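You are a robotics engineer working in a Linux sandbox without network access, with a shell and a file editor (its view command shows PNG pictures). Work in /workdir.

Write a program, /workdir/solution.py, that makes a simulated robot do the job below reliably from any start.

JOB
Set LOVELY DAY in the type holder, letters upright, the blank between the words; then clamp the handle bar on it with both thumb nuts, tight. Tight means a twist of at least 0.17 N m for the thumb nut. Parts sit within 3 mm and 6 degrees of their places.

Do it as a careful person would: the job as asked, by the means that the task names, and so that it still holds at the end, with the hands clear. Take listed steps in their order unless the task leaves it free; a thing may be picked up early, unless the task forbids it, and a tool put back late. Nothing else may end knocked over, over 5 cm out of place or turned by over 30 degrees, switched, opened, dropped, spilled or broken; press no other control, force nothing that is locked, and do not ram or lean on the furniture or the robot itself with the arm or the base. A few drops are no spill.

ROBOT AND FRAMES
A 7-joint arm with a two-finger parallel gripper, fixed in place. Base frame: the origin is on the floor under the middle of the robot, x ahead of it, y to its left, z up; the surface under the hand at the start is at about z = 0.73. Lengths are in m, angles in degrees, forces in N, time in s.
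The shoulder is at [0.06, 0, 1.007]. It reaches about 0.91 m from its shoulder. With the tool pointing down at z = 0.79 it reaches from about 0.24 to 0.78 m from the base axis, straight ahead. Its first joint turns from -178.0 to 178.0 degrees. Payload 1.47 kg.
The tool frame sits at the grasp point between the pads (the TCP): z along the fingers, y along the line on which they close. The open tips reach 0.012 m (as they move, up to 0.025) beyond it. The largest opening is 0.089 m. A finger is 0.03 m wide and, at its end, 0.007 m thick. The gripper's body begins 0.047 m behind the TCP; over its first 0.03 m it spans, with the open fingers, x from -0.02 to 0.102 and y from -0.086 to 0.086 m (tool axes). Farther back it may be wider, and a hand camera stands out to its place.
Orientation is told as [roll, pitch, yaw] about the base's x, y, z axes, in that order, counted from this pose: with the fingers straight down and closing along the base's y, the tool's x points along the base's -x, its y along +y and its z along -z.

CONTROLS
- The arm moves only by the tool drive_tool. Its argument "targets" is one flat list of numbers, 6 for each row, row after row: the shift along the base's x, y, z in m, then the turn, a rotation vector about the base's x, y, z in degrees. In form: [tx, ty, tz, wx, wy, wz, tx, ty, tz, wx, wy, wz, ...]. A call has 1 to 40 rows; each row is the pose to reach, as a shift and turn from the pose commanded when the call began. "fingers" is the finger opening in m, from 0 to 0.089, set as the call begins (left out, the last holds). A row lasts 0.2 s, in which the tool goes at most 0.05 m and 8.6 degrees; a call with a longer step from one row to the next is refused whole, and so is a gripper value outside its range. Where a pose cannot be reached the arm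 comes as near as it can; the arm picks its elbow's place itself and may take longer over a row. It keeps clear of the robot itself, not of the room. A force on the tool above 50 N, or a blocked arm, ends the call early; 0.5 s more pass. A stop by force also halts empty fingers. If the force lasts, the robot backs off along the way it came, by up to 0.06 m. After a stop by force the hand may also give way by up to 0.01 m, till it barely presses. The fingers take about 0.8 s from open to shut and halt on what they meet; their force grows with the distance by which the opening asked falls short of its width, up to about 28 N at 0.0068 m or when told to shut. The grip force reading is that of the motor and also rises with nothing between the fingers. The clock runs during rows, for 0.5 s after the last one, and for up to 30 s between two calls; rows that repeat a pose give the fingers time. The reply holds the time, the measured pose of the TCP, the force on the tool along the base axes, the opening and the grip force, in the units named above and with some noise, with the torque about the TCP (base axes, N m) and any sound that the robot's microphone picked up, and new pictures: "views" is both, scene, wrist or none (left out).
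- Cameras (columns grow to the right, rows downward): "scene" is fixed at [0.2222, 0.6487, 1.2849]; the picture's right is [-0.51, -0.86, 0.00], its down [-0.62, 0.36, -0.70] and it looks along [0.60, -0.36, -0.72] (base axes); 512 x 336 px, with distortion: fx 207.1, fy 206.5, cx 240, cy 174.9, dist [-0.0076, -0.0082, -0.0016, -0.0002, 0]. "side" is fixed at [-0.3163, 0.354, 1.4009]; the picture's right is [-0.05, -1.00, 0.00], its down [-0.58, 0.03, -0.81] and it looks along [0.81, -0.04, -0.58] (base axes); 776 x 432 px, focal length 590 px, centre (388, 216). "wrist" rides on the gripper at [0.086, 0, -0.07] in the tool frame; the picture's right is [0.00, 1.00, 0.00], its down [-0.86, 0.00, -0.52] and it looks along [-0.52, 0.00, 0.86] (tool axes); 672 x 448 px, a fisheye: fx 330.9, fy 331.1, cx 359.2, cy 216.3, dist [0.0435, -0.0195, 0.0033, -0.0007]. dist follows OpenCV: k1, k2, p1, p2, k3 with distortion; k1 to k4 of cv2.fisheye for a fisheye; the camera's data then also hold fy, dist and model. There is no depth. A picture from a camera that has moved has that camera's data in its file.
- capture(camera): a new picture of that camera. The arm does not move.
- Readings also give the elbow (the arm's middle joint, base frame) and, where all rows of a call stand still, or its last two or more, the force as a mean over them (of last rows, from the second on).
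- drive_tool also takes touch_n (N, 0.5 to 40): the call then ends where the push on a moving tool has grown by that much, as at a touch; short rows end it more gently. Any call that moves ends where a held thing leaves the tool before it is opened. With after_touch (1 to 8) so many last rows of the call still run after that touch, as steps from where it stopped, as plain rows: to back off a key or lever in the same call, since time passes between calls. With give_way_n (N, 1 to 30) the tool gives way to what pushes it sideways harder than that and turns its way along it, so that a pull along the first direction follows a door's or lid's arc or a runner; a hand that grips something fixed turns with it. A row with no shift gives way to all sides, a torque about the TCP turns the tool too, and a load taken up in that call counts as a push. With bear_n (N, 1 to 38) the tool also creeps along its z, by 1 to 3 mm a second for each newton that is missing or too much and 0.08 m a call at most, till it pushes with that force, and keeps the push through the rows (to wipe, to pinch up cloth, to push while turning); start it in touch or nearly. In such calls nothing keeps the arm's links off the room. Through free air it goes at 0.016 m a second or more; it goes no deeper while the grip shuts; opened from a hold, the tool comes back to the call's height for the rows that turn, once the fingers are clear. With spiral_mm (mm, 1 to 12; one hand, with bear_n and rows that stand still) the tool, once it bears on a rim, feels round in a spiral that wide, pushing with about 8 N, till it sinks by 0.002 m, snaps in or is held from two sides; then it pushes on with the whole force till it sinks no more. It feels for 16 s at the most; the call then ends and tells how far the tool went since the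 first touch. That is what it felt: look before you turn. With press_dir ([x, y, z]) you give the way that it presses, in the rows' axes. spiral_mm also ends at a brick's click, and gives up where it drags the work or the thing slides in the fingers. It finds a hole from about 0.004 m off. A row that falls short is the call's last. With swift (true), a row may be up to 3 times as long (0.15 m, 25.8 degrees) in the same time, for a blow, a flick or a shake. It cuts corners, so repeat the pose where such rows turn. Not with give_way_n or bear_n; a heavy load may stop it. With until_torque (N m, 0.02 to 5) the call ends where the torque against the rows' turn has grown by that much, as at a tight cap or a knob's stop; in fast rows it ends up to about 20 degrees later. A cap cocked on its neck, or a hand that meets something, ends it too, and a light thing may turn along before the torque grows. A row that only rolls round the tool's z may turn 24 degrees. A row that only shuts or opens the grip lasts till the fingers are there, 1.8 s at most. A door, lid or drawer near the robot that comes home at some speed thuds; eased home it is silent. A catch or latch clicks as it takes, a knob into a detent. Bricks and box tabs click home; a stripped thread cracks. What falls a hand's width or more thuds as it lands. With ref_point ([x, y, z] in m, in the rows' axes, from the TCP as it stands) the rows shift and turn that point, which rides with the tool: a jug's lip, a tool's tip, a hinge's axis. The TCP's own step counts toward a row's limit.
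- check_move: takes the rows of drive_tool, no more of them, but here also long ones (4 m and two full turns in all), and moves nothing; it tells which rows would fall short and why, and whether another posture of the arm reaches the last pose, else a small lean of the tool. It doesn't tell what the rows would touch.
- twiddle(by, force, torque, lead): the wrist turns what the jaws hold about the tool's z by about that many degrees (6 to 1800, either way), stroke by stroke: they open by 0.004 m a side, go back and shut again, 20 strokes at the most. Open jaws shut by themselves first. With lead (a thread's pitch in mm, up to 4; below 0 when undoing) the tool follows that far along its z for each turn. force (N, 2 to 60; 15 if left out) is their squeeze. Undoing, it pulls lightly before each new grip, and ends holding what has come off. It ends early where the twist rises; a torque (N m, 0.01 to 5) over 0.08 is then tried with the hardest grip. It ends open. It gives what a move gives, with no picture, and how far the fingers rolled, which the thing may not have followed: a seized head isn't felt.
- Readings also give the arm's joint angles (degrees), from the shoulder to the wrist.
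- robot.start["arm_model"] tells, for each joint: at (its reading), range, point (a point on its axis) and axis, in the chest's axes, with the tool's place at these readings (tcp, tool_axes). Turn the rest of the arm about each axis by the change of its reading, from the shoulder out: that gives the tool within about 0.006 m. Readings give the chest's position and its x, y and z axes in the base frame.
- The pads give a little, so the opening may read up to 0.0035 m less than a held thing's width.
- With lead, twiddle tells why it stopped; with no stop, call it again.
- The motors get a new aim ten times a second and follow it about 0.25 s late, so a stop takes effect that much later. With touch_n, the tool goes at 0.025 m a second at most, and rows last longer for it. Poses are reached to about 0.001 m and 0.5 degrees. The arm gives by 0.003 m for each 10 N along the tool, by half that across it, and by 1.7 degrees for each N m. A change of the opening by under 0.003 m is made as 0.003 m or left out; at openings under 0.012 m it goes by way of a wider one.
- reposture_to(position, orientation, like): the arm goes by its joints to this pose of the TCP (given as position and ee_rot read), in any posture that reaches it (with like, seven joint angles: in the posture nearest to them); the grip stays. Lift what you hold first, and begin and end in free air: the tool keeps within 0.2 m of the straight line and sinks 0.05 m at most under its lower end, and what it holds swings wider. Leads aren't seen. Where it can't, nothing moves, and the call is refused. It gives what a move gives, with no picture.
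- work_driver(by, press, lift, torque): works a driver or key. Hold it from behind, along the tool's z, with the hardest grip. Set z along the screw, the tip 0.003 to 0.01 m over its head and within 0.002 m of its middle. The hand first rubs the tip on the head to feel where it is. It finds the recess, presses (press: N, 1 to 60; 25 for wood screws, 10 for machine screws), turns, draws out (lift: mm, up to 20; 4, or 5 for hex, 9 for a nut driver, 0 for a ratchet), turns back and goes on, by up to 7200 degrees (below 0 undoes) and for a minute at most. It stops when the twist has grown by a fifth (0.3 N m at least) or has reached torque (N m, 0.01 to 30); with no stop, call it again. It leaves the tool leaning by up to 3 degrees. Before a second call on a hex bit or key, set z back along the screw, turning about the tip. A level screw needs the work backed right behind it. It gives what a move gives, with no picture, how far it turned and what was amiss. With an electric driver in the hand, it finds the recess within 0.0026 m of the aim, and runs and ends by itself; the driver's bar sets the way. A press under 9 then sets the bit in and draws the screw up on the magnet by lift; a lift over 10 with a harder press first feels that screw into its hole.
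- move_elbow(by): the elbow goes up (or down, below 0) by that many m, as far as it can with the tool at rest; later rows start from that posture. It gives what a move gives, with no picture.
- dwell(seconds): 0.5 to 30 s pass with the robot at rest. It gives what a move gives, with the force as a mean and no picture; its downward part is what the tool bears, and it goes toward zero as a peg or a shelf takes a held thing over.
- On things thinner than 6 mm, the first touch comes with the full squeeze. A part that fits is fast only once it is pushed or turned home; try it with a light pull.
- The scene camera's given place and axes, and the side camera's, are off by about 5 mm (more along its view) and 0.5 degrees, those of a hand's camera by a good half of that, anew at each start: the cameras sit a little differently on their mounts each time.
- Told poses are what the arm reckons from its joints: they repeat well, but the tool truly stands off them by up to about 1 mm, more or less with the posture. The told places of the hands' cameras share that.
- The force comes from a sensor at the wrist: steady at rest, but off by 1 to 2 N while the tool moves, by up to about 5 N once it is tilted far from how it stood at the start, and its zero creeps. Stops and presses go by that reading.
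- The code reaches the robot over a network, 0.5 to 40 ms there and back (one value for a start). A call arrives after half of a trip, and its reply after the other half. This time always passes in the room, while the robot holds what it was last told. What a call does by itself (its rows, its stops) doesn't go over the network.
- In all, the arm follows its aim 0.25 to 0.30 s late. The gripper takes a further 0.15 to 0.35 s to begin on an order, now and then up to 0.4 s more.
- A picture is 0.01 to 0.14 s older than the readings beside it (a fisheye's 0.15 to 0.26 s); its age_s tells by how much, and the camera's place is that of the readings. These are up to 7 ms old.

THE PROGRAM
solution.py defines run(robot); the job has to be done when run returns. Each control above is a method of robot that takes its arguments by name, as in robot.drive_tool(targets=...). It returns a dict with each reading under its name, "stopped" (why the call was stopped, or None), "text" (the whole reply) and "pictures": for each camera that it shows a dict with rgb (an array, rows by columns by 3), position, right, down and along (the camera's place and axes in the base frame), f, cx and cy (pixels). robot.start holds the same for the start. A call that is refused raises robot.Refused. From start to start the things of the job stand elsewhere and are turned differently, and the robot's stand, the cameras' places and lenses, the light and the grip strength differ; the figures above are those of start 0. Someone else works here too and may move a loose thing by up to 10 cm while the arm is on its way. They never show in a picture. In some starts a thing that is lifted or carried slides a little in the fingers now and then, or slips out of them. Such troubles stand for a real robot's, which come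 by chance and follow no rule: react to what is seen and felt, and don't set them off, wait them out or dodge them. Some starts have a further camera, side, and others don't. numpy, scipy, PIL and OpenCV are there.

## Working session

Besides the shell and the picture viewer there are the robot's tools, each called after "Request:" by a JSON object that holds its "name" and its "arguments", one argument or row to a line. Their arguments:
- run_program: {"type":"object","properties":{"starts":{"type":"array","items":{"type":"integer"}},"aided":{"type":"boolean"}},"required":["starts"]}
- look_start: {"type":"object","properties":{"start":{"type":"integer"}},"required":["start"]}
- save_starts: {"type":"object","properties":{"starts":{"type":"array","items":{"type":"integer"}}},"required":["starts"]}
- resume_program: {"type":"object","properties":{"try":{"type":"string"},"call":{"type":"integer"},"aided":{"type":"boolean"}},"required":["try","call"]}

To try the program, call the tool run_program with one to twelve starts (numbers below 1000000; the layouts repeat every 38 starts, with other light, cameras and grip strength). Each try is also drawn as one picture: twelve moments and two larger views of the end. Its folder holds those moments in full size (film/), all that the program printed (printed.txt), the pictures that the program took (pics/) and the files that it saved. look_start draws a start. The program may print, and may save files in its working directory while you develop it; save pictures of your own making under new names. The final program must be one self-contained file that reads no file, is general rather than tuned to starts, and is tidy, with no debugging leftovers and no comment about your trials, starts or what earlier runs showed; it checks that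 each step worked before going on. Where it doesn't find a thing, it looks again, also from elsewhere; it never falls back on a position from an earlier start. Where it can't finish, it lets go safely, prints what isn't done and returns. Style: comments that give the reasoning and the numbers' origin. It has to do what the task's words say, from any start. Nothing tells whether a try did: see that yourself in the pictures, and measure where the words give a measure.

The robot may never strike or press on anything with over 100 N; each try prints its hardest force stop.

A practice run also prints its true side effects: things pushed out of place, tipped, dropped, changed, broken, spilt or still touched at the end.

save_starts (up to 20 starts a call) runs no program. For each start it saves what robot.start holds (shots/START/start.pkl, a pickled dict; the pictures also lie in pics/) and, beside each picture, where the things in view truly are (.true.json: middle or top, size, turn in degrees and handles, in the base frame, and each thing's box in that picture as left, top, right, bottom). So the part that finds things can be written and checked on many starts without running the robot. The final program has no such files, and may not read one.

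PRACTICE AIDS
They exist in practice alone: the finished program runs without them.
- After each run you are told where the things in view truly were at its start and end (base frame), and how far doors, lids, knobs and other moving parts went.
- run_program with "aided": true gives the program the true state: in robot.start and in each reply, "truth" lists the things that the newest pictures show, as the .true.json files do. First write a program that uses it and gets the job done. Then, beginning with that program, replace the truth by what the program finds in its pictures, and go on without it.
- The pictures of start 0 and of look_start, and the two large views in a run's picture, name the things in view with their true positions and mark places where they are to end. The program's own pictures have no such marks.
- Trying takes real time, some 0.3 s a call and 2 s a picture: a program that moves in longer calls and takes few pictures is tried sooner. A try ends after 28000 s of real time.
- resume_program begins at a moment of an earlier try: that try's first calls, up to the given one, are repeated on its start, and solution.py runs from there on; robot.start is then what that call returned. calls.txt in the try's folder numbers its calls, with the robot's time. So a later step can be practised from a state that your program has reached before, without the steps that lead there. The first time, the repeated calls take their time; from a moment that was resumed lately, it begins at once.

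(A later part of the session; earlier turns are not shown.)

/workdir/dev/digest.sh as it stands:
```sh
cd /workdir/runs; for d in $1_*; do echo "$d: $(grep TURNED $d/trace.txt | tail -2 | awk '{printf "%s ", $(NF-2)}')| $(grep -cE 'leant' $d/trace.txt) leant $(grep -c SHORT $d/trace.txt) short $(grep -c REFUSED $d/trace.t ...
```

```bash
cd /workdir && sh dev/digest.sh 049 2>&1 | head -80
```

```text
049_start228: 0.28 0.26 | 0 leant 5 short 0 ref 0 noway 7 press 62 low 4 surv
049_start229: 0.35 0.31 | 0 leant 0 short 0 ref 0 noway 9 press 55 low 1 surv
049_start230: 0.31 0.26 | 0 leant 0 short 0 ref 0 noway 5 press 51 low 1 surv
049_start231: 0.27 0.34 | 0 leant 0 short 0 ref 0 noway 6 press 57 low 1 surv
049_start232: 0.27 0.29 | 0 leant 0 short 0 ref 0 noway 3 press 131 low 3 surv
049_start233: 0.33 0.26 | 0 leant 0 short 0 ref 0 noway 2 press 45 low 1 surv
049_start234: 0.29 0.27 | 0 leant 0 short 0 ref 0 noway 2 press 45 low 1 surv
049_start235: 0.27 0.30 | 0 leant 0 short 1 ref 0 noway 3 press 50 low 2 surv
049_start236: 0.28 0.27 | 0 leant 0 short 0 ref 0 noway 10 press 57 low 1 surv
049_start237: 0.29 0.27 | 0 leant 0 short 0 ref 0 noway 12 press 75 low 1 surv
049_start238: 0.29 0.27 | 0 leant 0 short 0 ref 0 noway 1 press 47 low 1 surv
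049_start239: 0.34 0.26 | 0 leant 0 short 0 ref 0 noway 19 press 85 low 1 surv
```

```bash
cd /workdir && grep -E "TURNED|twist|Mishap|Done" runs/049_start236/trace.txt | tail -40; cat runs/049_start236/printed.txt | tail -20
```

```text
  635 TURNED -1 1692 0.10 {'step': 90} 0.03 maxF 3.5 
        twists -1 2 -1 1 -1 2 -1 3 -1 -3 -1 1 -2 -1 0 -0 -1 -3 -0 2 -1 -0 -1 1 -1 1 -2 -2 0 2 -1 1 0 -2 -1 -2
  734 TURNED 1 1692 0.10 {'step': 90} 0.02 maxF 5.9 
        twists -0 -2 0 -4 -1 1 -1 1 -1 1 -1 -0 -1 -2 -1 -1 -1 -1 -2 1 -2 -1 -2 -5 -2 -4 -1 0 -2 1 -2 0 -2 0 -1 0 -1 1 -1 -1
  794 TURNED 1 1200 0.10 {'step': 7.5} 0.14 maxF 3.5 
        twists -1 1 -0 1 1 -4 -3 1 2 1 -0 -1 -2 1 -2 1 -0 1 0 0 1 -1 1 -5 -2 0 0 -1 -2 -2 -0 -5 -3 -3 -0 1 -3 -1 -0 -2 -0 1 -2 -2 -0 1 -2 -2 -1 0 1 4 7 13 16
  861 TURNED -1 1200 0.26 {'step': 7.5} 0.27 maxF 6.2 
        twists -1 2 4 2 5 7 8 5 6 6 5 8 10 -1 10 8 7 7 9 9 13 10 11 9 11 14 -2 12 14 13 15 13 15 13 19 16 14 15 13 -1 13 17 18 16 18 19 21 18 23 21 22 21 -2 22 22 24 32 25
  892 TURNED 1 1200 0.26 {'step': 7.5} 0.28 maxF 2.1 
        twists -2 20 8 4 -4 21 26 20 9 3 -8 20 -1 20 12 4 -4 17 28
  913 TURNED -1 1200 0.26 {'step': 7.5} 0.27 maxF 2.8 
        twists -0 16 10 1 -12 24 24 26 30
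Done: the type is set and clamped.
```

```bash
cd /workdir && cat dev/parts/10_geometry* dev/parts/20_picture* dev/parts/30_arm*
```

```text
"""Set LOVELY DAY in the type holder and clamp the handle bar on it with both thumb nuts.

The hand camera surveys the table and models of the parts are fitted to its pictures. Every grasp and
every path is checked against those models and the wall before it is driven. Every step is checked by
sight or by feel, and after a mishap the table is surveyed anew.

Lengths are in m unless marked mm, angles in degrees. A pose is a 4 x 4 matrix.
"""
import functools
import itertools
from collections import Counter, namedtuple

import cv2
import numpy as np
from scipy import ndimage
from scipy.optimize import least_squares
from scipy.spatial.transform import Rotation

WORDS = "LOVELY DAY"
MM = 1e-3
TABLE = 0.73                    # height of the table's top, as told
X, Y, Z = np.eye(3)


class Trouble(Exception):
    """A step went otherwise than planned, so what is known about the table may be out of date."""


# ---------------------------------------------------------------- geometry

def spin(axis, degrees):
    """Rotation matrices about axis 0, 1 or 2, for one angle or an array of them."""
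    a = np.radians(degrees)
    i, j = (axis + 1) % 3, (axis + 2) % 3
    r = np.zeros(np.shape(a) + (3, 3))
    r[..., axis, axis] = 1
    r[..., i, i] = r[..., j, j] = np.cos(a)
    r[..., j, i], r[..., i, j] = np.sin(a), -np.sin(a)
    return r


def pose(at=(0, 0, 0), axes=np.eye(3)):
    t = np.eye(4)
    t[:3, :3], t[:3, 3] = axes, at
    return t


def turned(axis, degrees):
    return pose(axes=spin(axis, degrees))


def raised(t, by):
    return pose(by * Z) @ t


def about(point, degrees):
    """A turn about the vertical through a point."""
    return pose(point, spin(2, degrees)) @ pose(-point)


def levelled(t):
    """The pose turned about its own z until its y is level."""
    return t @ turned(2, heading(t[2, :2]))


def carry(t, points):
    return np.asarray(points) @ t[:3, :3].T + t[:3, 3]


def heading(vector):
    return np.degrees(np.arctan2(vector[1], vector[0]))


def wrap(degrees):
    return (degrees + 180) % 360 - 180


def unit(v):
    return v / (np.linalg.norm(v, axis=-1, keepdims=True) + 1e-12)


def apart(a, b):
    """Distance between the origins of two poses."""
    return np.linalg.norm(a[:3, 3] - b[:3, 3])


def turn_between(a, b):
    """Rotation vector, in base axes, that takes pose a to pose b."""
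    return Rotation.from_matrix(b[:3, :3] @ a[:3, :3].T).as_rotvec(degrees=True)


def lattice(xs, ys, z=0.0):
    """Points of a level grid, rows by columns by 3."""
    x, y = np.meshgrid(xs, ys)
    return np.dstack([x, y, np.full(x.shape, z)])


inverse = np.linalg.inv


def boxes(*spans):
    """Boxes from (x0, x1, y0, y1, z0, z1) in mm, each as the map that stretches the cube of +-1 onto it."""
    spans = np.reshape(spans, (-1, 3, 2)) * MM
    return np.array([pose(s.mean(1), np.diag(np.ptp(s, axis=1) / 2)) for s in spans]).reshape(-1, 4, 4)


def extent(solids, direction):
    """How far some boxes reach along a direction."""
    along = direction @ solids[:, :3]
    return (along[:, 3] + abs(along[:, :3]).sum(1)).max()


def clearance(a, b):
    """Least gap between two sets of boxes, by separating axes: never more than the true gap."""
    if not len(a) or not len(b):
        return np.inf
    a, b = np.broadcast_arrays(a[:, None, :3].swapaxes(2, 3), b[None, :, :3].swapaxes(2, 3))
    edges = np.concatenate([a[:, :, :3], b[:, :, :3]], 2)
    crossed = np.cross(a[:, :, [0, 0, 0, 1, 1, 1, 2, 2, 2]], b[:, :, [0, 1, 2] * 3])
    axes = unit(np.concatenate([edges, crossed + 1e-10], 2))        # parallel edges give no axis: any one will do
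    between = abs(axes @ (a[:, :, 3] - b[:, :, 3])[..., None])[..., 0]
    return (between - abs(axes @ edges.swapaxes(2, 3)).sum(3)).max(2).min()


# ---------------------------------------------------------------- pictures

def materials(rgb):
    """Masks of the materials, by log colour ratios. They count from the dull red of the table, which takes
    out the camera's cast and exposure; the limits lie midway between the values measured on the parts."""
    r, g, b = np.log(rgb + 2).transpose(2, 0, 1)
    reddish = (r - g > 0.17) & (b - g > -0.5 * (r - g)) & (b < r - 0.1) & (g > np.median(g) - 0.7)
    light, red, blue = (v - np.median(v[reddish] if reddish.any() else v) for v in (g, r - g, b - g))
    return {"table": (red > -0.17) & (abs(blue) < 0.1),
            "bare": (red > -0.08) & (red < 0.1) & (abs(blue) < 0.06),      # table beyond all doubt
            "slate": (red < -0.36) & (blue > 0.06) & (light < 0.45),
            "brown": (red < -0.12) & (blue < -0.03) & (blue > -0.2),
            "wood": (blue < -0.2) & (blue > -0.58),
            "brass": blue < -0.58,
            "rubber": (red > 0.14) & (blue > -0.2),
            "white": (red < -0.25) & (abs(blue) < 0.15) & (light > 0.2)}


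class Picture:
    """A picture with its camera. The lens follows OpenCV's models; the tiny tangential terms are left out."""

    def __init__(self, data, hand=boxes()):
        self.hand = hand                    # boxes round the hand and what it held, which hide what is behind
        axes = Rotation.from_matrix(np.transpose([data["right"], data["down"], data["along"]])).as_matrix()
        self.told = self.eye = pose(data["position"], axes)
        self.focus = np.array([data["f"], data.get("fy", data["f"])])
        self.centre = np.array([data["cx"], data["cy"]])
        self.fisheye = data.get("model") == "fisheye"
        self.bend = list(data.get("dist", [0, 0]))[:4 if self.fisheye else 2]

        rgb = np.asarray(data["rgb"], np.float32)
        self.size = np.array(rgb.shape[1::-1])
        self.ink = rgb[..., 1:].mean(2)     # without red, a label's red underline is as dark as its letter
        soft = cv2.GaussianBlur(rgb, (0, 0), 0.8)
        self.blue = np.log(soft[..., 2] + 2)
        self.masks = materials(soft)
        across, down = (cv2.Sobel(soft, cv2.CV_32F, *d) / 8 / np.median(soft) for d in ((1, 0), (0, 1)))
        self.edges = np.dstack([(down * down).sum(2), -2 * (across * down).sum(2), (across * across).sum(2)])

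    def project(self, points):
        """Pixel coordinates of points in the base frame; far outside for what the lens cannot see."""
        p = np.float32((points - self.eye[:3, 3]) @ self.eye[:3, :3])
        aside = np.hypot(p[..., 0], p[..., 1]) + 1e-9
        angle = np.arctan2(aside, p[..., 2])
        r = angle if self.fisheye else np.tan(np.minimum(angle, 1.1))
        r = np.where(angle < 1.03, r * np.polyval(self.bend[::-1] + [1], r * r), 9)
        return p[..., :2] * (r / aside)[..., None] * self.focus + self.centre

    def sample(self, layer, points):
        """A layer of this picture at points in the base frame; zero outside the picture."""
        return lookup(layer, self.project(points))

    def sees(self, points, solids=boxes()):
        """Which points are in the picture and hidden neither by the hand nor by some boxes."""
        seen = (abs(self.project(points) - self.size / 2) < self.size / 2 - 3).all(-1)
        for box in inverse(np.concatenate([self.hand, solids])):
            eye = carry(box, self.eye[:3, 3])
            ray = carry(box, points[seen]) - eye
            enters, leaves = ((-np.sign(ray) - eye) / ray).max(1), ((np.sign(ray) - eye) / ray).min(1)
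            seen[seen] = (enters < 0) | (enters > np.minimum(leaves, 1))
        return seen

    def outline(self, points):
        """The pixels within the convex outline of some points, with a rim of two."""
        uv = np.int32(np.clip(self.project(points), -2000, 2000).round()).reshape(-1, 2)
        mask = cv2.fillConvexPoly(np.zeros(self.size[::-1], np.uint8), cv2.convexHull(uv), 1)
        return cv2.dilate(mask, np.ones((5, 5))) > 0

    def detail(self, points):
        """Pixels to the mm at some points."""
        return self.focus[0] * MM / np.linalg.norm(points - self.eye[:3, 3], axis=-1)


def lookup(layer, uv):
    flat = np.float32(uv).reshape(-1, 2)
    rows = np.resize(flat, (len(flat) // 1024 + 1, 1024, 2))        # remap wants a picture of moderate sides
    values = cv2.remap(np.float32(layer), rows, None, cv2.INTER_LINEAR)
    return values.reshape(-1, *layer.shape[2:])[:len(flat)].reshape(uv.shape[:-1] + layer.shape[2:])


def masks_of(pictures, *materials):
    return [np.any([picture.masks[material] for material in materials], 0) for picture in pictures]


def vote(pictures, masks, points, solids=boxes(), says=None):
    """How far the pictures agree that each point lies on a mask; near pictures count for much more."""
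    yes = total = np.zeros(points.shape[:-1])
    for picture, mask in zip(pictures, masks):
        weight = picture.sees(points, solids) * np.minimum(picture.detail(points), 1.5) ** 3
        weight = weight * says(picture, points) if says else weight
        yes, total = yes + weight * picture.sample(mask, points), total + weight
    return yes / (total + 0.3)


def fit_oblong(grid, votes, length, width):
    """The pose of the oblong (mm) that the votes on a level grid fill best, and how much better than its rim."""
    along = (grid[0, 1] - grid[0, 0]) / MM
    step = np.linalg.norm(along)
    reach = int(np.hypot(length, width) / 2 / step) + 7
    offsets = lattice(*[np.arange(-reach, reach + 1) * step] * 2)
    fits = []
    for angle in range(0, 180, 3):
        outside = (abs(offsets @ spin(2, angle))[..., :2] - [length / 2, width / 2]).max(2) / step
        inside, rim = outside < 0, (outside > 1.5) & (outside < 6)
        share = cv2.filter2D(votes, -1, inside / inside.sum() - rim / rim.sum(), borderType=cv2.BORDER_CONSTANT)
        fits.append((pose(grid.reshape(-1, 3)[share.argmax()], spin(2, heading(along) + angle)), share.max()))
    return max(fits, key=lambda fit: fit[1])


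# ---------------------------------------------------------------- the arm

DOWN = pose(axes=np.diag([-1.0, 1, -1]))    # the tool's axes at roll = pitch = yaw = 0
TIPS = 25 * MM                              # the nearly shut tips reach this far beyond the TCP, as told
WIDE = 0.089                                # largest opening, as told


def hand_boxes(opening, shut=None):
    """Boxes round the hand in the tool frame, measured in pictures and by touch.

    With shut, they take in the room that the fingers sweep on their way to that width.
    """
    w, inner = opening / MM / 2, (shut or opening) / MM / 2
    fingers = [(-wide, wide, *sorted((s * inner, s * (w + thick))), back, front) for s in (1, -1)
               for wide, thick, back, front in ((15.5, 7, 5, 25), (9, 12.5, 5, 18), (15.5, 13, -25, 5))]    # tip, rib, root
    links, knuckles = w + 33, 57 + 0.66 * w
    return boxes(*fingers, (-18, 18, -links, links, -47, -22), (-22, 22, -knuckles, knuckles, -85, -45),
                 (-38, 38, -50, 50, -150, -65), (-55, 0, -16, 16, -125, -74),     # body and its junction box
                 (68, 100, -15, 15, -95, -60), (30, 108, -15, 15, -120, -82),     # camera and its stalk
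                 (-52, 52, -52, 52, -290, -150))                                  # wrist


def steps_between(first, last, most):
    """Even steps from some joint angles to others, in which no joint turns by more than so many degrees."""
    return np.linspace(first, last, int(abs(np.subtract(last, first)).max() / most) + 2)[1:]


class Kinematics:
    """The arm's joints turn about z, y, z, y, z, y, z, and the first three meet in the shoulder."""

    def __init__(self, start):
        model = start["arm_model"]
        back, points = np.eye(4), []        # undo the joints one by one to get the links at zero angles
        for angle, point, axis in zip(model["at"], model["point"], model["axis"]):
            point, axis = carry(back, point), unit(back[:3, :3] @ axis)
            undo = Rotation.from_rotvec(-angle * axis, degrees=True).as_matrix()
            back = pose(point, undo) @ pose(-point) @ back
            points.append(point)
        self.shoulder = points[1] + start["chest position"]
        links = np.diff([points[1], points[3], points[5], carry(back, model["tcp"])], axis=0) * [1, 0, 1]
        self.upper, self.fore, self.hand = links
        self.limits = np.array(model["range"])

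    def forward(self, q):
        """The tool's pose and the places of elbow and wrist at joint angles q."""
        r = spin(2, q[0]) @ spin(1, q[1]) @ spin(2, q[2])
        elbow = self.shoulder + r @ self.upper
        r = r @ spin(1, q[3])
        wrist = elbow + r @ self.fore
        r = r @ spin(2, q[4]) @ spin(1, q[5])
        return pose(wrist + r @ self.hand, r @ spin(2, q[6] + 180)), elbow, wrist

    def postures(self, tool):
        """All joint angles that give a pose: with the last joint chosen, the others follow in closed form."""
        q7 = np.arange(*self.limits[6], 0.5)
        r6 = tool[:3, :3] @ spin(2, -q7 - 180)
        reach = tool[:3, 3] - r6 @ self.hand - self.shoulder
        upper, fore = np.linalg.norm(self.upper), np.linalg.norm(self.fore)
        bend = ((reach ** 2).sum(1) - upper ** 2 - fore ** 2) / (2 * upper * fore)
        q4 = np.degrees(np.arccos(np.clip(bend, -1, 1))) + heading(self.upper[::-2]) - heading(self.fore[::-2])
        in_fore = spin(1, -q4) @ self.upper + self.fore
        in_hand = np.einsum("nji,nj->ni", r6, reach)
        lean = in_fore[:, 2] / np.hypot(in_hand[:, 0], in_hand[:, 2])
        real = (abs(bend) < 1) & (abs(lean) < 1)
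        q7, r6, reach, q4, in_fore, in_hand, lean = (v[real] for v in (q7, r6, reach, q4, in_fore, in_hand, lean))
        found = []
        for wrist_side, shoulder_side in itertools.product((1, -1), repeat=2):
            q6 = wrap(np.degrees(np.arctan2(-in_hand[:, 0], in_hand[:, 2]) + wrist_side * np.arccos(lean)))
            r5 = r6 @ spin(1, -q6)
            q5 = -heading(np.einsum("nji,nj->in", r5, reach) * in_fore[:, 0])
            r3 = r5 @ spin(2, -q5) @ spin(1, -q4)
            q1 = heading(shoulder_side * r3[:, :, 2].T)
            q2 = shoulder_side * np.degrees(np.arccos(np.clip(r3[:, 2, 2], -1, 1)))
            q3 = heading(shoulder_side * (r3[:, 2] * [-1, 1, 0]).T)
            found.append(np.c_[q1, q2, q3, q4, q5, q6, q7])
        return np.vstack(found)

    def solve(self, tool, like=None):
        """The plainest posture for a pose (elbow up, joints off their stops) and its strain, or (None, inf).

        With like, the posture is the one nearest to those joint angles.
        """
        q = self.postures(tool)
        room = np.minimum(q - self.limits[:, 0], self.limits[:, 1] - q)
        swung = abs(wrap(q[:, 0] - heading(tool[:3, 3] - self.shoulder)))
        good = (room.min(1) > 5) & (abs(q[:, 2]) < 70) & (abs(q[:, 4]) < 110) & (swung < 70) & (q[:, 3] > 30)
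        # A mast stands on a rear corner of the stand: the arm is neither to swing round to it nor to lean back on it.
        good &= (abs(q[:, 0]) < 107) & (abs(heading(tool[:3, 3] - self.shoulder)) < 107) & (q[:, 1] > -37)
        if not good.any():
            return None, np.inf
        q, room = q[good], room[good]
        strain = (q[:, 4] / 60) ** 2 + (q[:, 2] / 30) ** 2 + (np.maximum(0, 2 - room / 10) ** 2).sum(1)
        best = np.argmin(strain if like is None else ((q - like) ** 2).sum(1))
        return tuple(q[best]), strain[best]


class Arm:
    """Drives the robot, and keeps the hand and what it holds clear of the scene on the way."""

    def __init__(self, robot, scene):
        self.robot, self.scene = robot, scene
        self.kinematics = Kinematics(robot.start)
        self.note(robot.start)
        self.aim = self.at                  # the pose last commanded, from which rows count
        self.load = boxes()                 # what is held, in the tool frame
        self.knocks = 0                     # how often something stood in a way that was thought to be free

    def note(self, reply):
        self.reply = reply
        self.at = pose(reply["position"], Rotation.from_euler("xyz", reply["ee_rot"], degrees=True).as_matrix()) @ DOWN
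        self.force = np.array(reply.get("mean force", reply["contact_force"]))
        self.width = reply["width"]

    def drive(self, poses, **options):
        """One row to each pose. Tells whether the last one was reached."""
        rows = [np.r_[t[:3, 3] - self.aim[:3, 3], turn_between(self.aim, t)] for t in poses]
        self.note(self.robot.drive_tool(targets=np.ravel(rows).tolist(), **options))
        self.aim = self.at if self.reply["stopped"] else poses[-1]
        return not self.reply["stopped"] and apart(self.at, poses[-1]) < 4 * MM

    def line(self, goal, step=0.04, **options):
        """Straight to a pose, within the limits of 0.05 m and 8.6 degrees a row and 40 rows a call."""
        shift, turn = goal[:3, 3] - self.aim[:3, 3], turn_between(self.aim, goal)
        rows = int(min(39, max(np.linalg.norm(shift) / step, np.linalg.norm(turn) / 8))) + 1
        return self.drive([pose(self.aim[:3, 3] + k * shift,
                                Rotation.from_rotvec(k * turn, degrees=True).as_matrix() @ self.aim[:3, :3])
                           for k in np.arange(1, rows + 1) / rows], **options)

    def fingers(self, opening):
        self.drive([self.aim], fingers=opening)

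    def picture(self):
        """A wrist picture after some still rows: the arm settles late, and a picture is older than its readings."""
        self.drive([self.aim] * 4, views="wrist")
        return Picture(self.reply["pictures"]["wrist"], self.at @ hand_boxes(self.width))

    def body(self, q, opening):
        """Boxes round the hand, the wrist and the forearm at joint angles q."""
        tool, elbow, wrist = self.kinematics.forward(q)
        knots = [pose(wrist + k * (elbow - wrist), 0.05 * np.eye(3)) for k in (0, 0.3)]
        return np.concatenate([tool @ hand_boxes(opening), knots])

    def above(self, tool, load):
        """A pose lifted until the hand and its load are in free air."""
        lowest = -extent(tool @ np.concatenate([hand_boxes(0.03), load]), -Z)
        return raised(tool, max(0, self.scene.sky - lowest))

    def porch(self, tool):
        """The pose drawn back until 40 mm from the wall: moves by the joints are too rough for less."""
        solids = tool @ np.concatenate([hand_boxes(self.width), self.load])
        lacking = 40 * MM - clearance(solids, self.scene.wall)
        return pose(-lacking * self.scene.table[:3, 1]) @ tool if lacking > 5 * MM else tool

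    def way_is_clear(self, first, last):
        """Follows the straight way through joint space in steps of 4 degrees."""
        solids = self.scene.solids()
        for q in steps_between(first, last, 4)[:-1]:
            moving = np.concatenate([self.body(q, self.width), self.kinematics.forward(q)[0] @ self.load])
            if (-extent(moving, -Z) < self.scene.sky - 6 * MM or clearance(moving, solids) < 6 * MM
                    or clearance(moving, self.scene.wall) < 22 * MM):
                return False
        return True

    def open_air(self, tool):
        """A waypoint for a pose: the fingers straight down, over the table, well in from the wall and its ends."""
        table = self.scene.table
        foot, along = carry(inverse(table), [self.kinematics.shoulder, tool[:3, 3]])[:, 0]
        return pose(carry(table, (foot + 0.6 * (along - foot), -0.07, 0.17)), spin(2, heading(tool[:3, 1]) - 90)) @ DOWN

    def travel(self, goal):
        """From free air to a pose in free air, by as few stops as give a clear way. False if there is none."""
        leave, arrive = self.porch(self.aim), self.porch(goal)
        last = self.kinematics.solve(arrive)[0]
        if not last:
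            return False
        if apart(leave, self.aim) > 0:
            self.line(leave)
        stops = ([(raised(leave, up), self.reply["joint angles"]) for up in (0.03, 0.08)]
                 + [(raised(self.open_air(end), up), None) for end in (leave, arrive) for up in (0, 0.1)]
                 + [(raised(arrive, up), last) for up in (0.08, 0.03)])
        stops = list(filter(None, (self.kinematics.solve(tool, like)[0] for tool, like in stops)))
        is_clear, refusals = functools.lru_cache(None)(self.way_is_clear), 0
        for route in ([*via, last] for count in range(5) for via in itertools.combinations(stops, count)):
            if refusals < 3 and all(map(is_clear, [tuple(self.reply["joint angles"]), *route], route)):
                try:
                    for q in route:
                        self.swing(q)
                except self.robot.Refused:
                    refusals += 1
                    continue
                if apart(arrive, goal) > 0 and not self.line(goal, touch_n=10):
                    self.line(arrive)
                    raise Trouble("the hand was held up near the wall")
                return True
        return False

    def swing(self, last):
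        """Straight through joint space, in legs of at most 45 degrees.

        On a longer leg the robot may choose a way of its own, which has not been checked against the wall.
        """
        for q in steps_between(self.reply["joint angles"], last, 45):
            tool = self.kinematics.forward(q)[0]
            angles = Rotation.from_matrix((tool @ DOWN)[:3, :3]).as_euler("xyz", degrees=True)
            self.note(self.robot.reposture_to(position=tool[:3, 3].tolist(), orientation=angles.tolist(),
                                              like=q.tolist()))
            if self.reply["stopped"] or apart(self.at, tool) > 10 * MM:
                why = (self.reply["stopped"] or "the arm was held up on its way").split(";")[0]
                self.aim, self.knocks = self.at, self.knocks + ("held thing" not in why)
                raise Trouble(why)
            self.aim = tool
```

```bash
cd /workdir && cat dev/parts/80_job*
```

```text
# ---------------------------------------------------------------- the job

STEPS = ("setting the type", "laying the handle bar on it", "starting the thumb nuts", "tightening them")
MISHAPS = 15                    # each of the 13 parts may slip from the fingers once, and then some
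ENGAGED, HOME = 57, 51.3        # mm: the middle of a nut that has dropped onto its thread, and of one on the plate
PITCH = 1 * MM
ELBOW_ROOM = 85 * MM            # what the hand needs between a stud and the wall
SNUG = 0.1                      # N m: clearly more than the 0.03 of a nut that runs free
ENOUGH = 0.21                   # N m: the 0.17 asked for, and the 0.04 by which readings scatter
TIGHT = 0.26                    # N m: the aim; weak fingers may slip round the nut a little before that


class Job:
    def __init__(self, robot):
        self.scene = Scene()
        self.arm = Arm(robot, self.scene)
        self.eyes = Eyes(robot, self.scene, self.arm)
        self.planner = Planner(self.scene, self.arm)
        self.hand = Hand(self.scene, self.arm, self.eyes, self.planner)
        self.done = 0                       # how many of the steps
        self.holder_came_from = None

    # ------------------------------------------------------------ what stands where

    @property
    def holder(self):
        return self.scene.all(HOLDER)[0]

    def seat(self, k):
        return self.holder.pose @ pose(np.array([POCKETS[k], 0, TYPE_HEIGHT - (15 if WORDS[k] == " " else TALL / 2)]) * MM)

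    def on_stud(self, end, height):
        return self.holder.pose @ pose(np.array([end * STUD, 0, height]) * MM)

    def blocks_for(self, k):
        return [t for t in self.scene.all(LETTER, BLANK) if (t.letter if t.kind is LETTER else " ") == WORDS[k]]

    def block_in(self, k):
        """The right block, if it sits in a pocket the right way round."""
        for thing in self.blocks_for(k):
            along = thing.pose[:3, 0] @ self.holder.pose[:3, 0]
            if thing.upright and apart(thing.pose, self.seat(k)) < 3 * MM and (
                    abs(along) if thing.kind is BLANK else along) > np.cos(np.radians(6)):
                return thing
        return None

    def bar_on(self):
        """The bar, if both its holes are round the studs; a nut takes it the last 6 mm down."""
        for bar in self.scene.all(BAR):
            holes = carry(inverse(self.holder.pose) @ bar.pose, np.outer(ENDS, STUD * MM * X)) / MM
            if (abs(abs(holes) - [STUD, 0, MOUNTED + 2]) < [4, 4, 7]).all():
                return bar
        return None

    def nut_on(self, end):
        return next((t for t in self.scene.all(NUT) if t.pose[2, 2] > 0.95 and t.at[2] > TABLE + 45 * MM
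                     and np.hypot(*(t.at - self.on_stud(end, 0)[:3, 3])[:2]) < 6 * MM), None)

    def mounted(self):
        """Everything that is in its place on the holder."""
        things = [*map(self.block_in, range(len(WORDS))), self.bar_on(), *map(self.nut_on, ENDS)]
        return [thing for thing in things if thing]

    def take_stock(self):
        """After a survey: settles which way the text runs, and tells whether all parts have been found."""
        scene = self.scene
        if [len(scene.all(kind)) for kind in (HOLDER, BAR, NUT)] != [1, 1, 2]:
            return False
        # The holder is alike at both ends. The text is to be upright for the robot, unless it has been begun.
        ways = []
        for _ in ENDS:
            self.holder.pose = self.holder.pose @ turned(2, 180)
            ways.append((len(self.mounted()) + 0.1 * self.holder.pose[:3, 1] @ self.holder.at, self.holder.pose))
        self.holder.pose = max(ways, key=lambda way: way[0])[1]
        over_type = self.holder.pose @ boxes((-100, 100, -20, 20, 30, 90))
        if self.done and clearance(scene.all(BAR)[0].solids, over_type) < 0:        # it hides the proofread type
            scene.things = [t for t in scene.things if t.kind not in (LETTER, BLANK)]
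            return True
        letters = Counter(t.letter for t in scene.all(LETTER) if t.letter)
        return len(scene.all(LETTER)) == len(WORDS) - 1 and len(scene.all(BLANK)) == 1 and letters <= Counter(WORDS)

    def find_holder(self, pictures, yaw_doubt=0):
        """Refits the holder, with all that is on it, and gives the correction."""
        change = self.eyes.refit(self.holder, pictures, [0.8, 0.8, 0, 0, 0, yaw_doubt], self.mounted())
        change = change @ inverse(self.holder.pose)
        for thing in self.mounted() + [self.holder]:
            thing.pose = change @ thing.pose
        return change

    # ------------------------------------------------------------ bringing parts to the holder

    def fetch(self, choices, goals):
        """Regrasps and clears the way as needed, and ends holding one of some things; gives the goal for it."""
        for _ in range(6):
            move = self.planner.next_move(choices, goals, self.mounted())
            self.hand.take(move.thing, move.grasp)
            self.hand.rise()
            if any(move.goal is goal.pose for goal in goals):
                return move.goal
            self.hand.park(move.goal)
            if not goals and move.thing.upright and move.thing in choices:
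                return None
        raise Trouble(f"the {choices[0].kind.name} can't be got into a good grasp")

    def insert(self, goal, up=0):
        """Brings the held thing to its place on the holder, lets go of it that much higher, and sees that it is in."""
        hand, thing = self.hand, self.hand.held
        hand.hover(hand.tool_for(raised(goal, up)))
        is_block = thing.kind in (LETTER, BLANK)            # the bar and the nuts hide too much to tell the heading
        goal = self.find_holder([self.eyes.glance()], yaw_doubt=0.3 * is_block) @ goal
        if is_block:
            hand.ease_in(hand.tool_for(goal), up)
        elif thing.kind is BAR:
            hand.slip_over(hand.tool_for(goal), drop=17 * MM, swing=0.5)
        else:
            hand.slip_over(hand.tool_for(goal), drop=4 * MM, swing=0)
        hand.release(goal)
        self.confirm(thing, [self.eyes.glance()])

    def confirm(self, thing, pictures):
        """The thing is to be seen where it belongs. Seen aslant, one that is stuck too high seems shifted."""
        seen = self.eyes.refit(thing, pictures, [0.7, 0.7, 0, 0, 0, 0])
        if apart(seen, thing.pose) > (5 if thing.kind is BAR else 3) * MM:
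            raise Trouble(f"the {thing.kind.name} has not settled in its place")

    def set_type(self):
        for thing in self.scene.all(LETTER):
            if not thing.letter:            # a label is read once its block stands upright
                self.fetch([thing], [])
        if not self.take_stock():
            raise Trouble("the labels do not spell the words")
        for k in range(len(WORDS)):
            if self.block_in(k):
                continue
            # Where the fingers have no room beside the neighbours, a block is let go part of the way in.
            goals = [Goal(cost, raised(self.seat(k), up * MM) @ turned(2, turn))
                     for cost, up in ((0, 0), (4, 9), (5, 12.5)) for turn in ((0, 180) if WORDS[k] == " " else (0,))]
            goal = self.fetch([t for t in self.blocks_for(k) if t not in self.mounted()], goals)
            up = goal[2, 3] - self.seat(k)[2, 3]
            self.insert(raised(goal, -up), up)

    def draw_out(self):
        """Beside the wall the hand has no room for the nuts, so the holder is drawn out, by less than the 5 cm
        that a thing may move. It goes end by end, by its studs: drawn as a whole, it would tip."""
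        scene, hand, back = self.scene, self.hand, self.scene.table[:3, 1]
        for _ in range(6):
            holder = self.holder
            nearer_end = Thing(HOLDER, holder.pose @ turned(2, 180 * (holder.pose[:3, 0] @ back < 0)))
            lacking = ELBOW_ROOM - clearance(nearer_end.solids[1:], scene.wall)
            # Drawn by one end, a bar's middle follows a third of the way across it, and all the way along it.
            follows = (1 + 2 * nearer_end.pose[:3, 0] @ back) / 3
            way = min(lacking + 7 * MM, (46 * MM - np.linalg.norm(holder.at - self.holder_came_from)) / follows)
            if lacking < 0 or way < 5 * MM:
                return
            shift = pose(-way * back)
            in_the_way = [t for t in scene.all(NUT, BAR) if clearance(shift @ holder.solids, t.solids) < 15 * MM]
            if in_the_way:
                self.fetch(in_the_way[:1], [])
                continue
            move = self.planner.direct(nearer_end, [Goal(0, shift @ nearer_end.pose)], [holder, *self.mounted()])
            if not move:
                return
            holder.pose = nearer_end.pose
            hand.take(holder, move.grasp)
            self.arm.line(shift @ self.arm.aim, step=3 * MM, touch_n=15)
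            hand.release(shift @ holder.pose)
            self.eyes.survey(self.take_stock)

    def proofread(self):
        """Looks over the whole line before the bar covers it. Its length also gives the holder's exact heading."""
        pictures = self.eyes.close_up(self.holder.at + TALL * MM * Z)
        self.find_holder(pictures, yaw_doubt=0.3)
        for k in range(len(WORDS)):
            self.confirm(self.block_in(k), pictures)

    def mount_bar(self):
        goals = [Goal(0, raised(self.holder.pose, MOUNTED * MM) @ turned(2, turn)) for turn in (0, 180)]
        self.insert(self.fetch(self.scene.all(BAR), goals))

    def start_nut(self, end):
        goals = [Goal(0, self.on_stud(end, ENGAGED) @ turned(2, turn)) for turn in range(0, 360, 20)]
        self.insert(self.fetch([t for t in self.scene.all(NUT) if t not in self.mounted()], goals))

    # ------------------------------------------------------------ turning the nuts

    def twist(self, nut):
        """The torque that a nut holds against the hand: the one about the TCP, and that of the force on its lever."""
        return self.arm.reply["moment"][2] + np.cross(self.arm.at[:3, 3] - nut.at, self.arm.force)[2]

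    def turn_nut(self, end, most, torque, step):
        """Turns a nut on, stroke by stroke, by at most some degrees or until it holds a torque; gives what it held.

        The torque is read after each step of so many degrees. The highest reading may be a jolt, so the next counts.
        """
        arm, hand, nut = self.arm, self.hand, self.nut_on(end)
        home = self.on_stud(end, HOME)
        middle, half = self.planner.stroke(nut, home)
        middle = pose(-home[:3, 3]) @ middle

        def round_stud(first, last, row=24):
            """The tool's poses from one angle of the stroke to another. A still row lets the fingers shut or open."""
            angles = np.linspace(first, last, int(np.ceil(abs(last - first) / row)) + 1)
            return [arm.aim] + [pose(nut.at, spin(2, angle)) @ middle for angle in angles[1:]]

        start = round_stud(0, half)[-1]
        arm.fingers(24 * MM + SLACK)
        hand.hover(start)
        nut.pose = self.eyes.refit(nut, [self.eyes.glance()], [1, 1, 0, 0, 0, 0])
        if hand.lower(round_stud(0, half)[-1]) > 3 * MM:
            raise Trouble("the fingers met something beside a thumb nut")
        twists = [0, 0]
        for _ in range(int(most / 2 / half)):
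            free, angle = self.twist(nut), half
            while angle > -half and twists[0] < torque:
                last, angle = angle, max(angle - step, -half)
                arm.drive(round_stud(last, angle)[last < half:], fingers=0, swift=True)
                if not -3.5 * MM < arm.width - 24 * MM < 2.5 * MM:
                    raise Trouble("a thumb nut is not in the fingers")
                twists = sorted(twists + [self.twist(nut) - free])[-2:]
            nut.pose = raised(nut.pose, -min(PITCH * (half - angle) / 360, nut.at[2] - home[2, 3]))
            arm.drive(round_stud(angle, half), fingers=24 * MM + SLACK, swift=True)
            if arm.reply["stopped"]:
                raise Trouble("the hand was held up beside a thumb nut")
            if twists[0] >= torque:
                break
        hand.rise()
        return twists[0]

    def tighten(self):
        """A nut that is tightened alone levers the bar up at the other end. So both are spun down to 1 mm over
        the plate, one is made snug, and then they are tightened in turn, the last time to check."""
        for end in ENDS:
            gap = self.nut_on(end).at[2] - TABLE - HOME * MM
            if gap > 1.5 * MM:
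                self.turn_nut(end, (gap - MM) / PITCH * 360, SNUG, step=90)
        for end, torque in ((1, SNUG), (-1, TIGHT), (1, TIGHT), (-1, TIGHT)):
            if self.turn_nut(end, 1200, torque, step=7.5) < min(torque, ENOUGH):
                raise Trouble("a thumb nut does not get tight")

    # ------------------------------------------------------------ the whole

    def work(self):
        """Surveys the table and does whatever is still to do."""
        self.eyes.survey(self.take_stock)
        if self.holder_came_from is None:
            self.holder_came_from = self.holder.at.copy()
        if self.scene.all(LETTER):
            self.done = 0
            self.set_type()
            self.draw_out()
            self.proofread()
        self.done = 1
        if not self.bar_on():
            self.mount_bar()
        self.done = 2
        for end in ENDS:
            if not self.nut_on(end):
                self.start_nut(end)
        self.done = 3
        self.tighten()
        self.done = 4


def run(robot):
    job = Job(robot)
    for mishaps in range(MISHAPS):
        try:
            job.work()
            break
        except (Trouble, robot.Refused) as trouble:
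            print(f"Mishap: {trouble}.")
            job.hand.let_go()
            job.planner.whim = mishaps
            if job.arm.knocks > 1:          # the room is not as it seems, so going on would not be safe
                break
    job.arm.line(raised(job.arm.aim, 0.05))
    print(f"Not done: {', '.join(STEPS[job.done:])}." if STEPS[job.done:] else "Done: the type is set and clamped.")
```

```bash
cd /workdir && cat dev/parts/70_job*; ls runs/049_start236 | head -30
```

```text
# ---------------------------------------------------------------- looking

class Eyes:
    """Takes the pictures and keeps the scene up to date."""

    def __init__(self, robot, scene, arm):
        self.scene, self.arm = scene, arm
        self.first = [Picture(data, arm.at @ hand_boxes(arm.width)) for data in robot.start["pictures"].values()]
        self.lens = carry(inverse(arm.at), robot.start["pictures"]["wrist"]["position"])
        self.askew = None                   # the camera's true pose in its told one, once that is known

    def picture(self):
        picture = self.arm.picture()
        picture.eye = picture.told if self.askew is None else picture.told @ self.askew
        return picture

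    def look(self, target, facing, slant, distance):
        """A picture of a point, taken toward a heading and slanting that much from the vertical, or None.

        The aim is 16 degrees off the tool's z, in the part of the picture that the fingers leave free.
        A view that is out of reach or too near the wall is tried again from nearer the robot.
        """
        arm, scene = self.arm, self.scene
        axes = pose(axes=spin(2, facing) @ spin(1, 16 - slant)) @ DOWN
        lens = target + distance * spin(2, facing) @ spin(1, -slant) @ Z
        inward = unit((arm.kinematics.shoulder + 0.25 * scene.table[:3, 1] - lens) * [1, 1, 0])
        for back, swing in itertools.product(np.arange(0, 0.25, 0.03), (0, 25, -25)):
            tool = pose(lens + back * inward, spin(2, swing)) @ axes @ pose(-self.lens)
            q, strain = arm.kinematics.solve(tool)
            if strain < 4:
                body = arm.body(q, arm.width)
                if (clearance(body, scene.wall) > 36 * MM and clearance(body, scene.solids()) > 15 * MM
                        and -extent(body, -Z) > scene.sky and arm.travel(tool)):
                    return self.picture()
        return None

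    def close_up(self, target):
        """Two near pictures of a point, from either side along the table."""
        self.arm.fingers(WIDE)
        pictures = [self.look(target, heading(self.scene.table[:3, 0]) + facing, 15, 0.21) for facing in (0, 180)]
        return [picture for picture in pictures if picture]

    def overview(self):
        """The first pictures may miss the ends of the table, so the hand looks at both from high up.

        From afar, the table's back edge is found only to 15 mm, so the wall is taken to stand right on it.
        """
        scene = self.scene
        scene.set_table(find_table(self.first), wall_gap=0)
        ahead = heading(scene.table[:3, 1])
        more = [self.look(spin(2, ahead + side) @ [0.5, 0, TABLE], ahead + 180, 5, 0.38) for side in (25, -25)]
        scene.set_table(find_table(self.first + [p for p in more if p]), wall_gap=0)

    def sweep(self, passes):
        """Passes along the table, each at a depth (-1 front, 1 back), toward a heading and at a slant."""
        table, (length, width) = self.scene.table, HALF
        foot = carry(inverse(table), self.arm.kinematics.shoulder)[0]
        stops = np.linspace(min(length - 0.1, foot + 0.5) - 0.04, max(-length + 0.1, foot - 0.45) + 0.04, 5)
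        pictures = [self.look(carry(table, (along, depth * width, 0)), heading(table[:3, 0]) + facing, slant, 0.27)
                    for k, (depth, facing, slant) in enumerate(passes) for along in stops[::(-1) ** k]]
        return [picture for picture in pictures if picture]

    def survey(self, is_complete):
        """Finds everything anew. Three directions keep any part from hiding behind another; if a part is
        missing all the same, three more follow."""
        scene, pictures = self.scene, []
        self.arm.fingers(WIDE)
        if self.askew is None:
            self.overview()
        for passes in ([(0.6, -90, 0), (-0.45, 0, 20), (0.15, 180, 20)], [(-0.7, -90, 0), (0.4, 0, 5), (-0.5, 180, 5)]):
            pictures += self.sweep(passes)
            if self.askew is None:
                for _ in range(2):          # with a rough correction, more of the sightings are matched up
                    askew = calibrate(group_labels(pictures, scene))
                    for picture in pictures:
                        picture.eye = picture.told @ askew
                scene.set_table(find_table(pictures), wall_gap=13 * MM)         # measured: 15 to 17 mm
                self.askew = askew
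            scene.things = find_things(scene, pictures)
            if is_complete():
                return
        raise Trouble("not all the parts are in sight")

    def glance(self):
        """A picture from where the hand is. Bare table in the place of a part means that someone moved it."""
        picture = self.picture()
        for thing in self.scene.things:
            core = carry(thing.solids[0], list(itertools.product((-0.6, 0, 0.6), repeat=3)))
            core = core[picture.sees(core, self.arm.at @ self.arm.load[:1]) & (picture.detail(core) > 0.8)]
            if len(core) > 12 and picture.sample(picture.masks["bare"], core).mean() > 0.6:
                raise Trouble(f"the {thing.kind.name} is no longer where it was")
        return picture

    def refit(self, thing, pictures, spread, riders=()):
        """The pose of a thing near its supposed one, as some pictures show it.

        Letters that ride on it count too, since their labels are far sharper marks than any edge.
        """
        def hiding(part):
            return np.concatenate([bodies([t for t in self.scene.things if t is not part]), self.arm.at @ self.arm.load[:1]])

        def labelled(part):
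            return part.letter and any(label_shows(part.pose, picture, hiding(part)) for picture in pictures)

        parts = [thing] + list(filter(labelled, riders))
        scores = [(matcher(part, pictures, hiding(part)), inverse(thing.pose) @ part.pose) for part in parts]
        where, match = climb(lambda poses: np.mean([score(poses @ at) for score, at in scores], 0), thing.pose, spread)
        if match < (0.65 if labelled(thing) else 0.22 if thing.kind is HOLDER else 0.33):
            raise Trouble(f"the {thing.kind.name} is not where it should be")
        return where


# ---------------------------------------------------------------- handling

GENTLE = 4          # N: twice the force sensor's error in motion, and too little to shift the loose holder
# Shifts with which to feel for a hole: like a sunflower's seeds they fill a disc of 3 mm evenly, from the middle out.
ASIDE = [pose(0.6 * MM * np.sqrt(k) * spin(2, 137.5 * k) @ X) for k in range(25)]


class Hand:
    """Picks things up and puts them down. All that goes down goes slowly and stops at a touch of a few newtons."""

    def __init__(self, scene, arm, eyes, planner):
        self.scene, self.arm, self.eyes, self.planner = scene, arm, eyes, planner
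        self.held = None                    # the thing in the fingers, with the pose from which it was taken
        self.grasp = None

    def hover(self, tool):
        if not self.arm.travel(self.arm.above(tool, self.arm.load)):
            raise Trouble("the arm finds no way through the air")
        self.check_grip()

    def lower(self, tool, step=0.04, touch=GENTLE):
        """Goes down to a pose; tells how far short of it a touch ended the move."""
        self.arm.line(tool, step, touch_n=touch)
        self.check_grip()
        return self.arm.at[2, 3] - tool[2, 3]

    def press(self, force, sway=0):
        """Bears down for a while, perhaps swaying to and fro in three directions; tells how far the hand sank."""
        arm, aim, height = self.arm, self.arm.aim, self.arm.at[2, 3]
        ways = spin(2, [0, 60, 120] if sway else [0]) @ X
        arm.drive([pose(side * sway * way) @ aim for way in ways for side in (1, 1, -1, -1, -1, 1, 0)],
                  bear_n=force, press_dir=[0, 0, -1])
        arm.aim = raised(aim, arm.at[2, 3] - aim[2, 3] - 0.5 * MM * force)     # measured: the command leads by that
        self.check_grip()
        return height - arm.at[2, 3]

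    def ease_in(self, tool, up):
        """Lowers a block into its pocket, which leaves it 0.6 mm of play, to a height over the tool's pose at home.

        A block that only rubs goes on under a steady push. One that bears on the rim, 15 to 21 mm short,
        is lifted off and tried a little aside.
        """
        def short():
            return self.arm.at[2, 3] - tool[2, 3]

        for aside in ASIDE:
            self.lower(raised(aside @ tool, 24 * MM))
            if self.lower(raised(aside @ tool, up - MM)) < 3 * MM:
                return
            while short() > up + 2 * MM and self.press(8) > MM:
                pass
            self.arm.line(raised(self.arm.at, MM))
            if short() < 14.5 * MM:
                return
            if short() > 24 * MM:
                break
            self.arm.line(raised(self.arm.at, 24 * MM - short()))
        raise Trouble(f"the {self.held.kind.name} does not go into its pocket")

    def slip_over(self, tool, drop, swing):
        """Lowers the bar or a nut over the studs, which leave it 1 mm of play; there it sinks deeper by a drop.

        Where it lands on a stud's tip, it is lifted off and tried a little aside, and turned by up to a swing.
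        The bar can also catch 6 mm short of home; swaying frees it.
        """
        highest = drop
        for k, aside in enumerate(ASIDE):
            aside = aside @ about(tool[:3, 3], swing * np.sin(2 * k))
            self.lower(raised(aside @ tool, highest + 4 * MM))
            short = self.lower(raised(aside @ tool, -MM), step=2 * MM, touch=3) - MM
            highest = max(highest, short)
            if short < highest - 0.6 * drop:
                for sway in (1.5 * MM, 1.5 * MM, 2.5 * MM):
                    short -= self.press(5, sway) if short > 1.5 * MM else 0
                if short < 7.5 * MM:
                    return
            if highest > drop + 8 * MM:
                break
            self.arm.line(raised(self.arm.at, highest + 4 * MM - short))
        raise Trouble(f"the {self.held.kind.name} does not go over the stud")

    def rise(self):
        self.arm.line(self.arm.above(self.arm.aim, self.arm.load), step=0.015)
        self.check_grip()

    def holding(self):
        """The pads give, so the opening reads up to 3.5 mm less than the width."""
        return self.held is not None and -3.5 * MM < self.arm.width - self.grasp.width < 2 * MM

    def check_grip(self):
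        if self.held and not self.holding():
            raise Trouble(f"the {self.held.kind.name} is not in the fingers")

    def opening(self, tool, width, but):
        """The wider of two openings, where the neighbours leave room for it."""
        solids = self.scene.solids(but=(but,))
        wide, narrow = (self.planner.effort(tool, width, solids, slack=k * SLACK) for k in (2, 1))
        return width + SLACK * (2 if wide < narrow + 0.6 else 1)

    def take(self, thing, grasp):
        arm, tool = self.arm, thing.pose @ inverse(grasp.grip)
        arm.fingers(self.opening(tool, grasp.width, thing))
        self.hover(tool)
        spin_doubt = 0 if thing.kind is NUT and thing.upright else 1 if thing.kind is BAR else 3
        thing.pose = self.eyes.refit(thing, [self.eyes.glance()], [1.5, 1.5, 0, 0, 0, spin_doubt])
        tool = thing.pose @ inverse(grasp.grip)
        short = self.lower(tool)
        if short > 3 * MM:
            raise Trouble(f"the fingers met something beside the {thing.kind.name}")
        if arm.reply["stopped"]:            # a tip is on the table
            arm.line(raised(arm.at, 1.5 * MM))
        arm.fingers(0)
        self.held, self.grasp = thing, grasp._replace(grip=inverse(arm.at) @ thing.pose)
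        self.grasp.grip[1, 3] = grasp.grip[1, 3]        # the pads have centred it
        self.scene.things.remove(thing)
        arm.load = self.grasp.grip @ thing.kind.solids
        self.check_grip()

    def release(self, where):
        arm, thing = self.arm, self.held
        arm.fingers(self.opening(arm.at, self.grasp.width, None))
        self.held, arm.load, thing.pose = None, boxes(), where
        self.scene.things.append(thing)
        self.rise()

    def tool_for(self, goal):
        return goal @ inverse(self.grasp.grip)

    def park(self, goal):
        """Puts the held thing down on the table and makes sure that it stays as it was put."""
        thing = self.held
        self.hover(self.tool_for(goal))
        self.eyes.glance()
        if self.lower(raised(self.tool_for(goal), -MM)) > 10 * MM:
            raise Trouble(f"something is in the way under the {thing.kind.name}")
        self.release(raised(goal, TABLE + extent(goal @ thing.kind.solids, -Z)))
        pictures = self.eyes.close_up(thing.at)
        thing.pose = self.eyes.refit(thing, pictures, [2, 2, 0, 0, 0, 3])
        if thing.kind is BLANK and thing.pose[2, 2] < -0.9:
            thing.pose = thing.pose @ turned(0, 180)
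        if thing.kind is LETTER and thing.upright and not thing.letter:
            read_label(thing, pictures)
            if not thing.letter:
                raise Trouble("a label can't be read")

    def let_go(self):
        """After a mishap: what is still held goes back where it came from, and the hand into free air."""
        arm = self.arm
        if self.holding():
            tool = self.held.pose @ inverse(self.grasp.grip)
            try:
                self.rise()
                self.hover(tool)
            except Trouble:
                tool = raised(arm.aim, TABLE + extent(arm.aim @ arm.load, -Z))
            if self.holding():
                arm.line(tool, touch_n=GENTLE)
        self.held, arm.load = None, boxes()
        if arm.reply["grip_force"] > 5:     # fingers that are open already could only push something over
            arm.fingers(min(WIDE, max(arm.width + SLACK, 0.02)))
        self.rise()


calls.txt
film
film.png
fit002.pkl
fit003.pkl
fit004.pkl
fit005.pkl
fit006.pkl
fit007.pkl
fit008.pkl
fit009.pkl
fit010.pkl
fit011.pkl
fit012.pkl
fit013.pkl
fit014.pkl
fit015.pkl
fit016.pkl
fit017.pkl
fit018.pkl
fit019.pkl
fit020.pkl
fit021.pkl
fit022.pkl
fit023.pkl
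fit024.pkl
fit025.pkl
fit026.pkl
fit027.pkl
fit028.pkl
```

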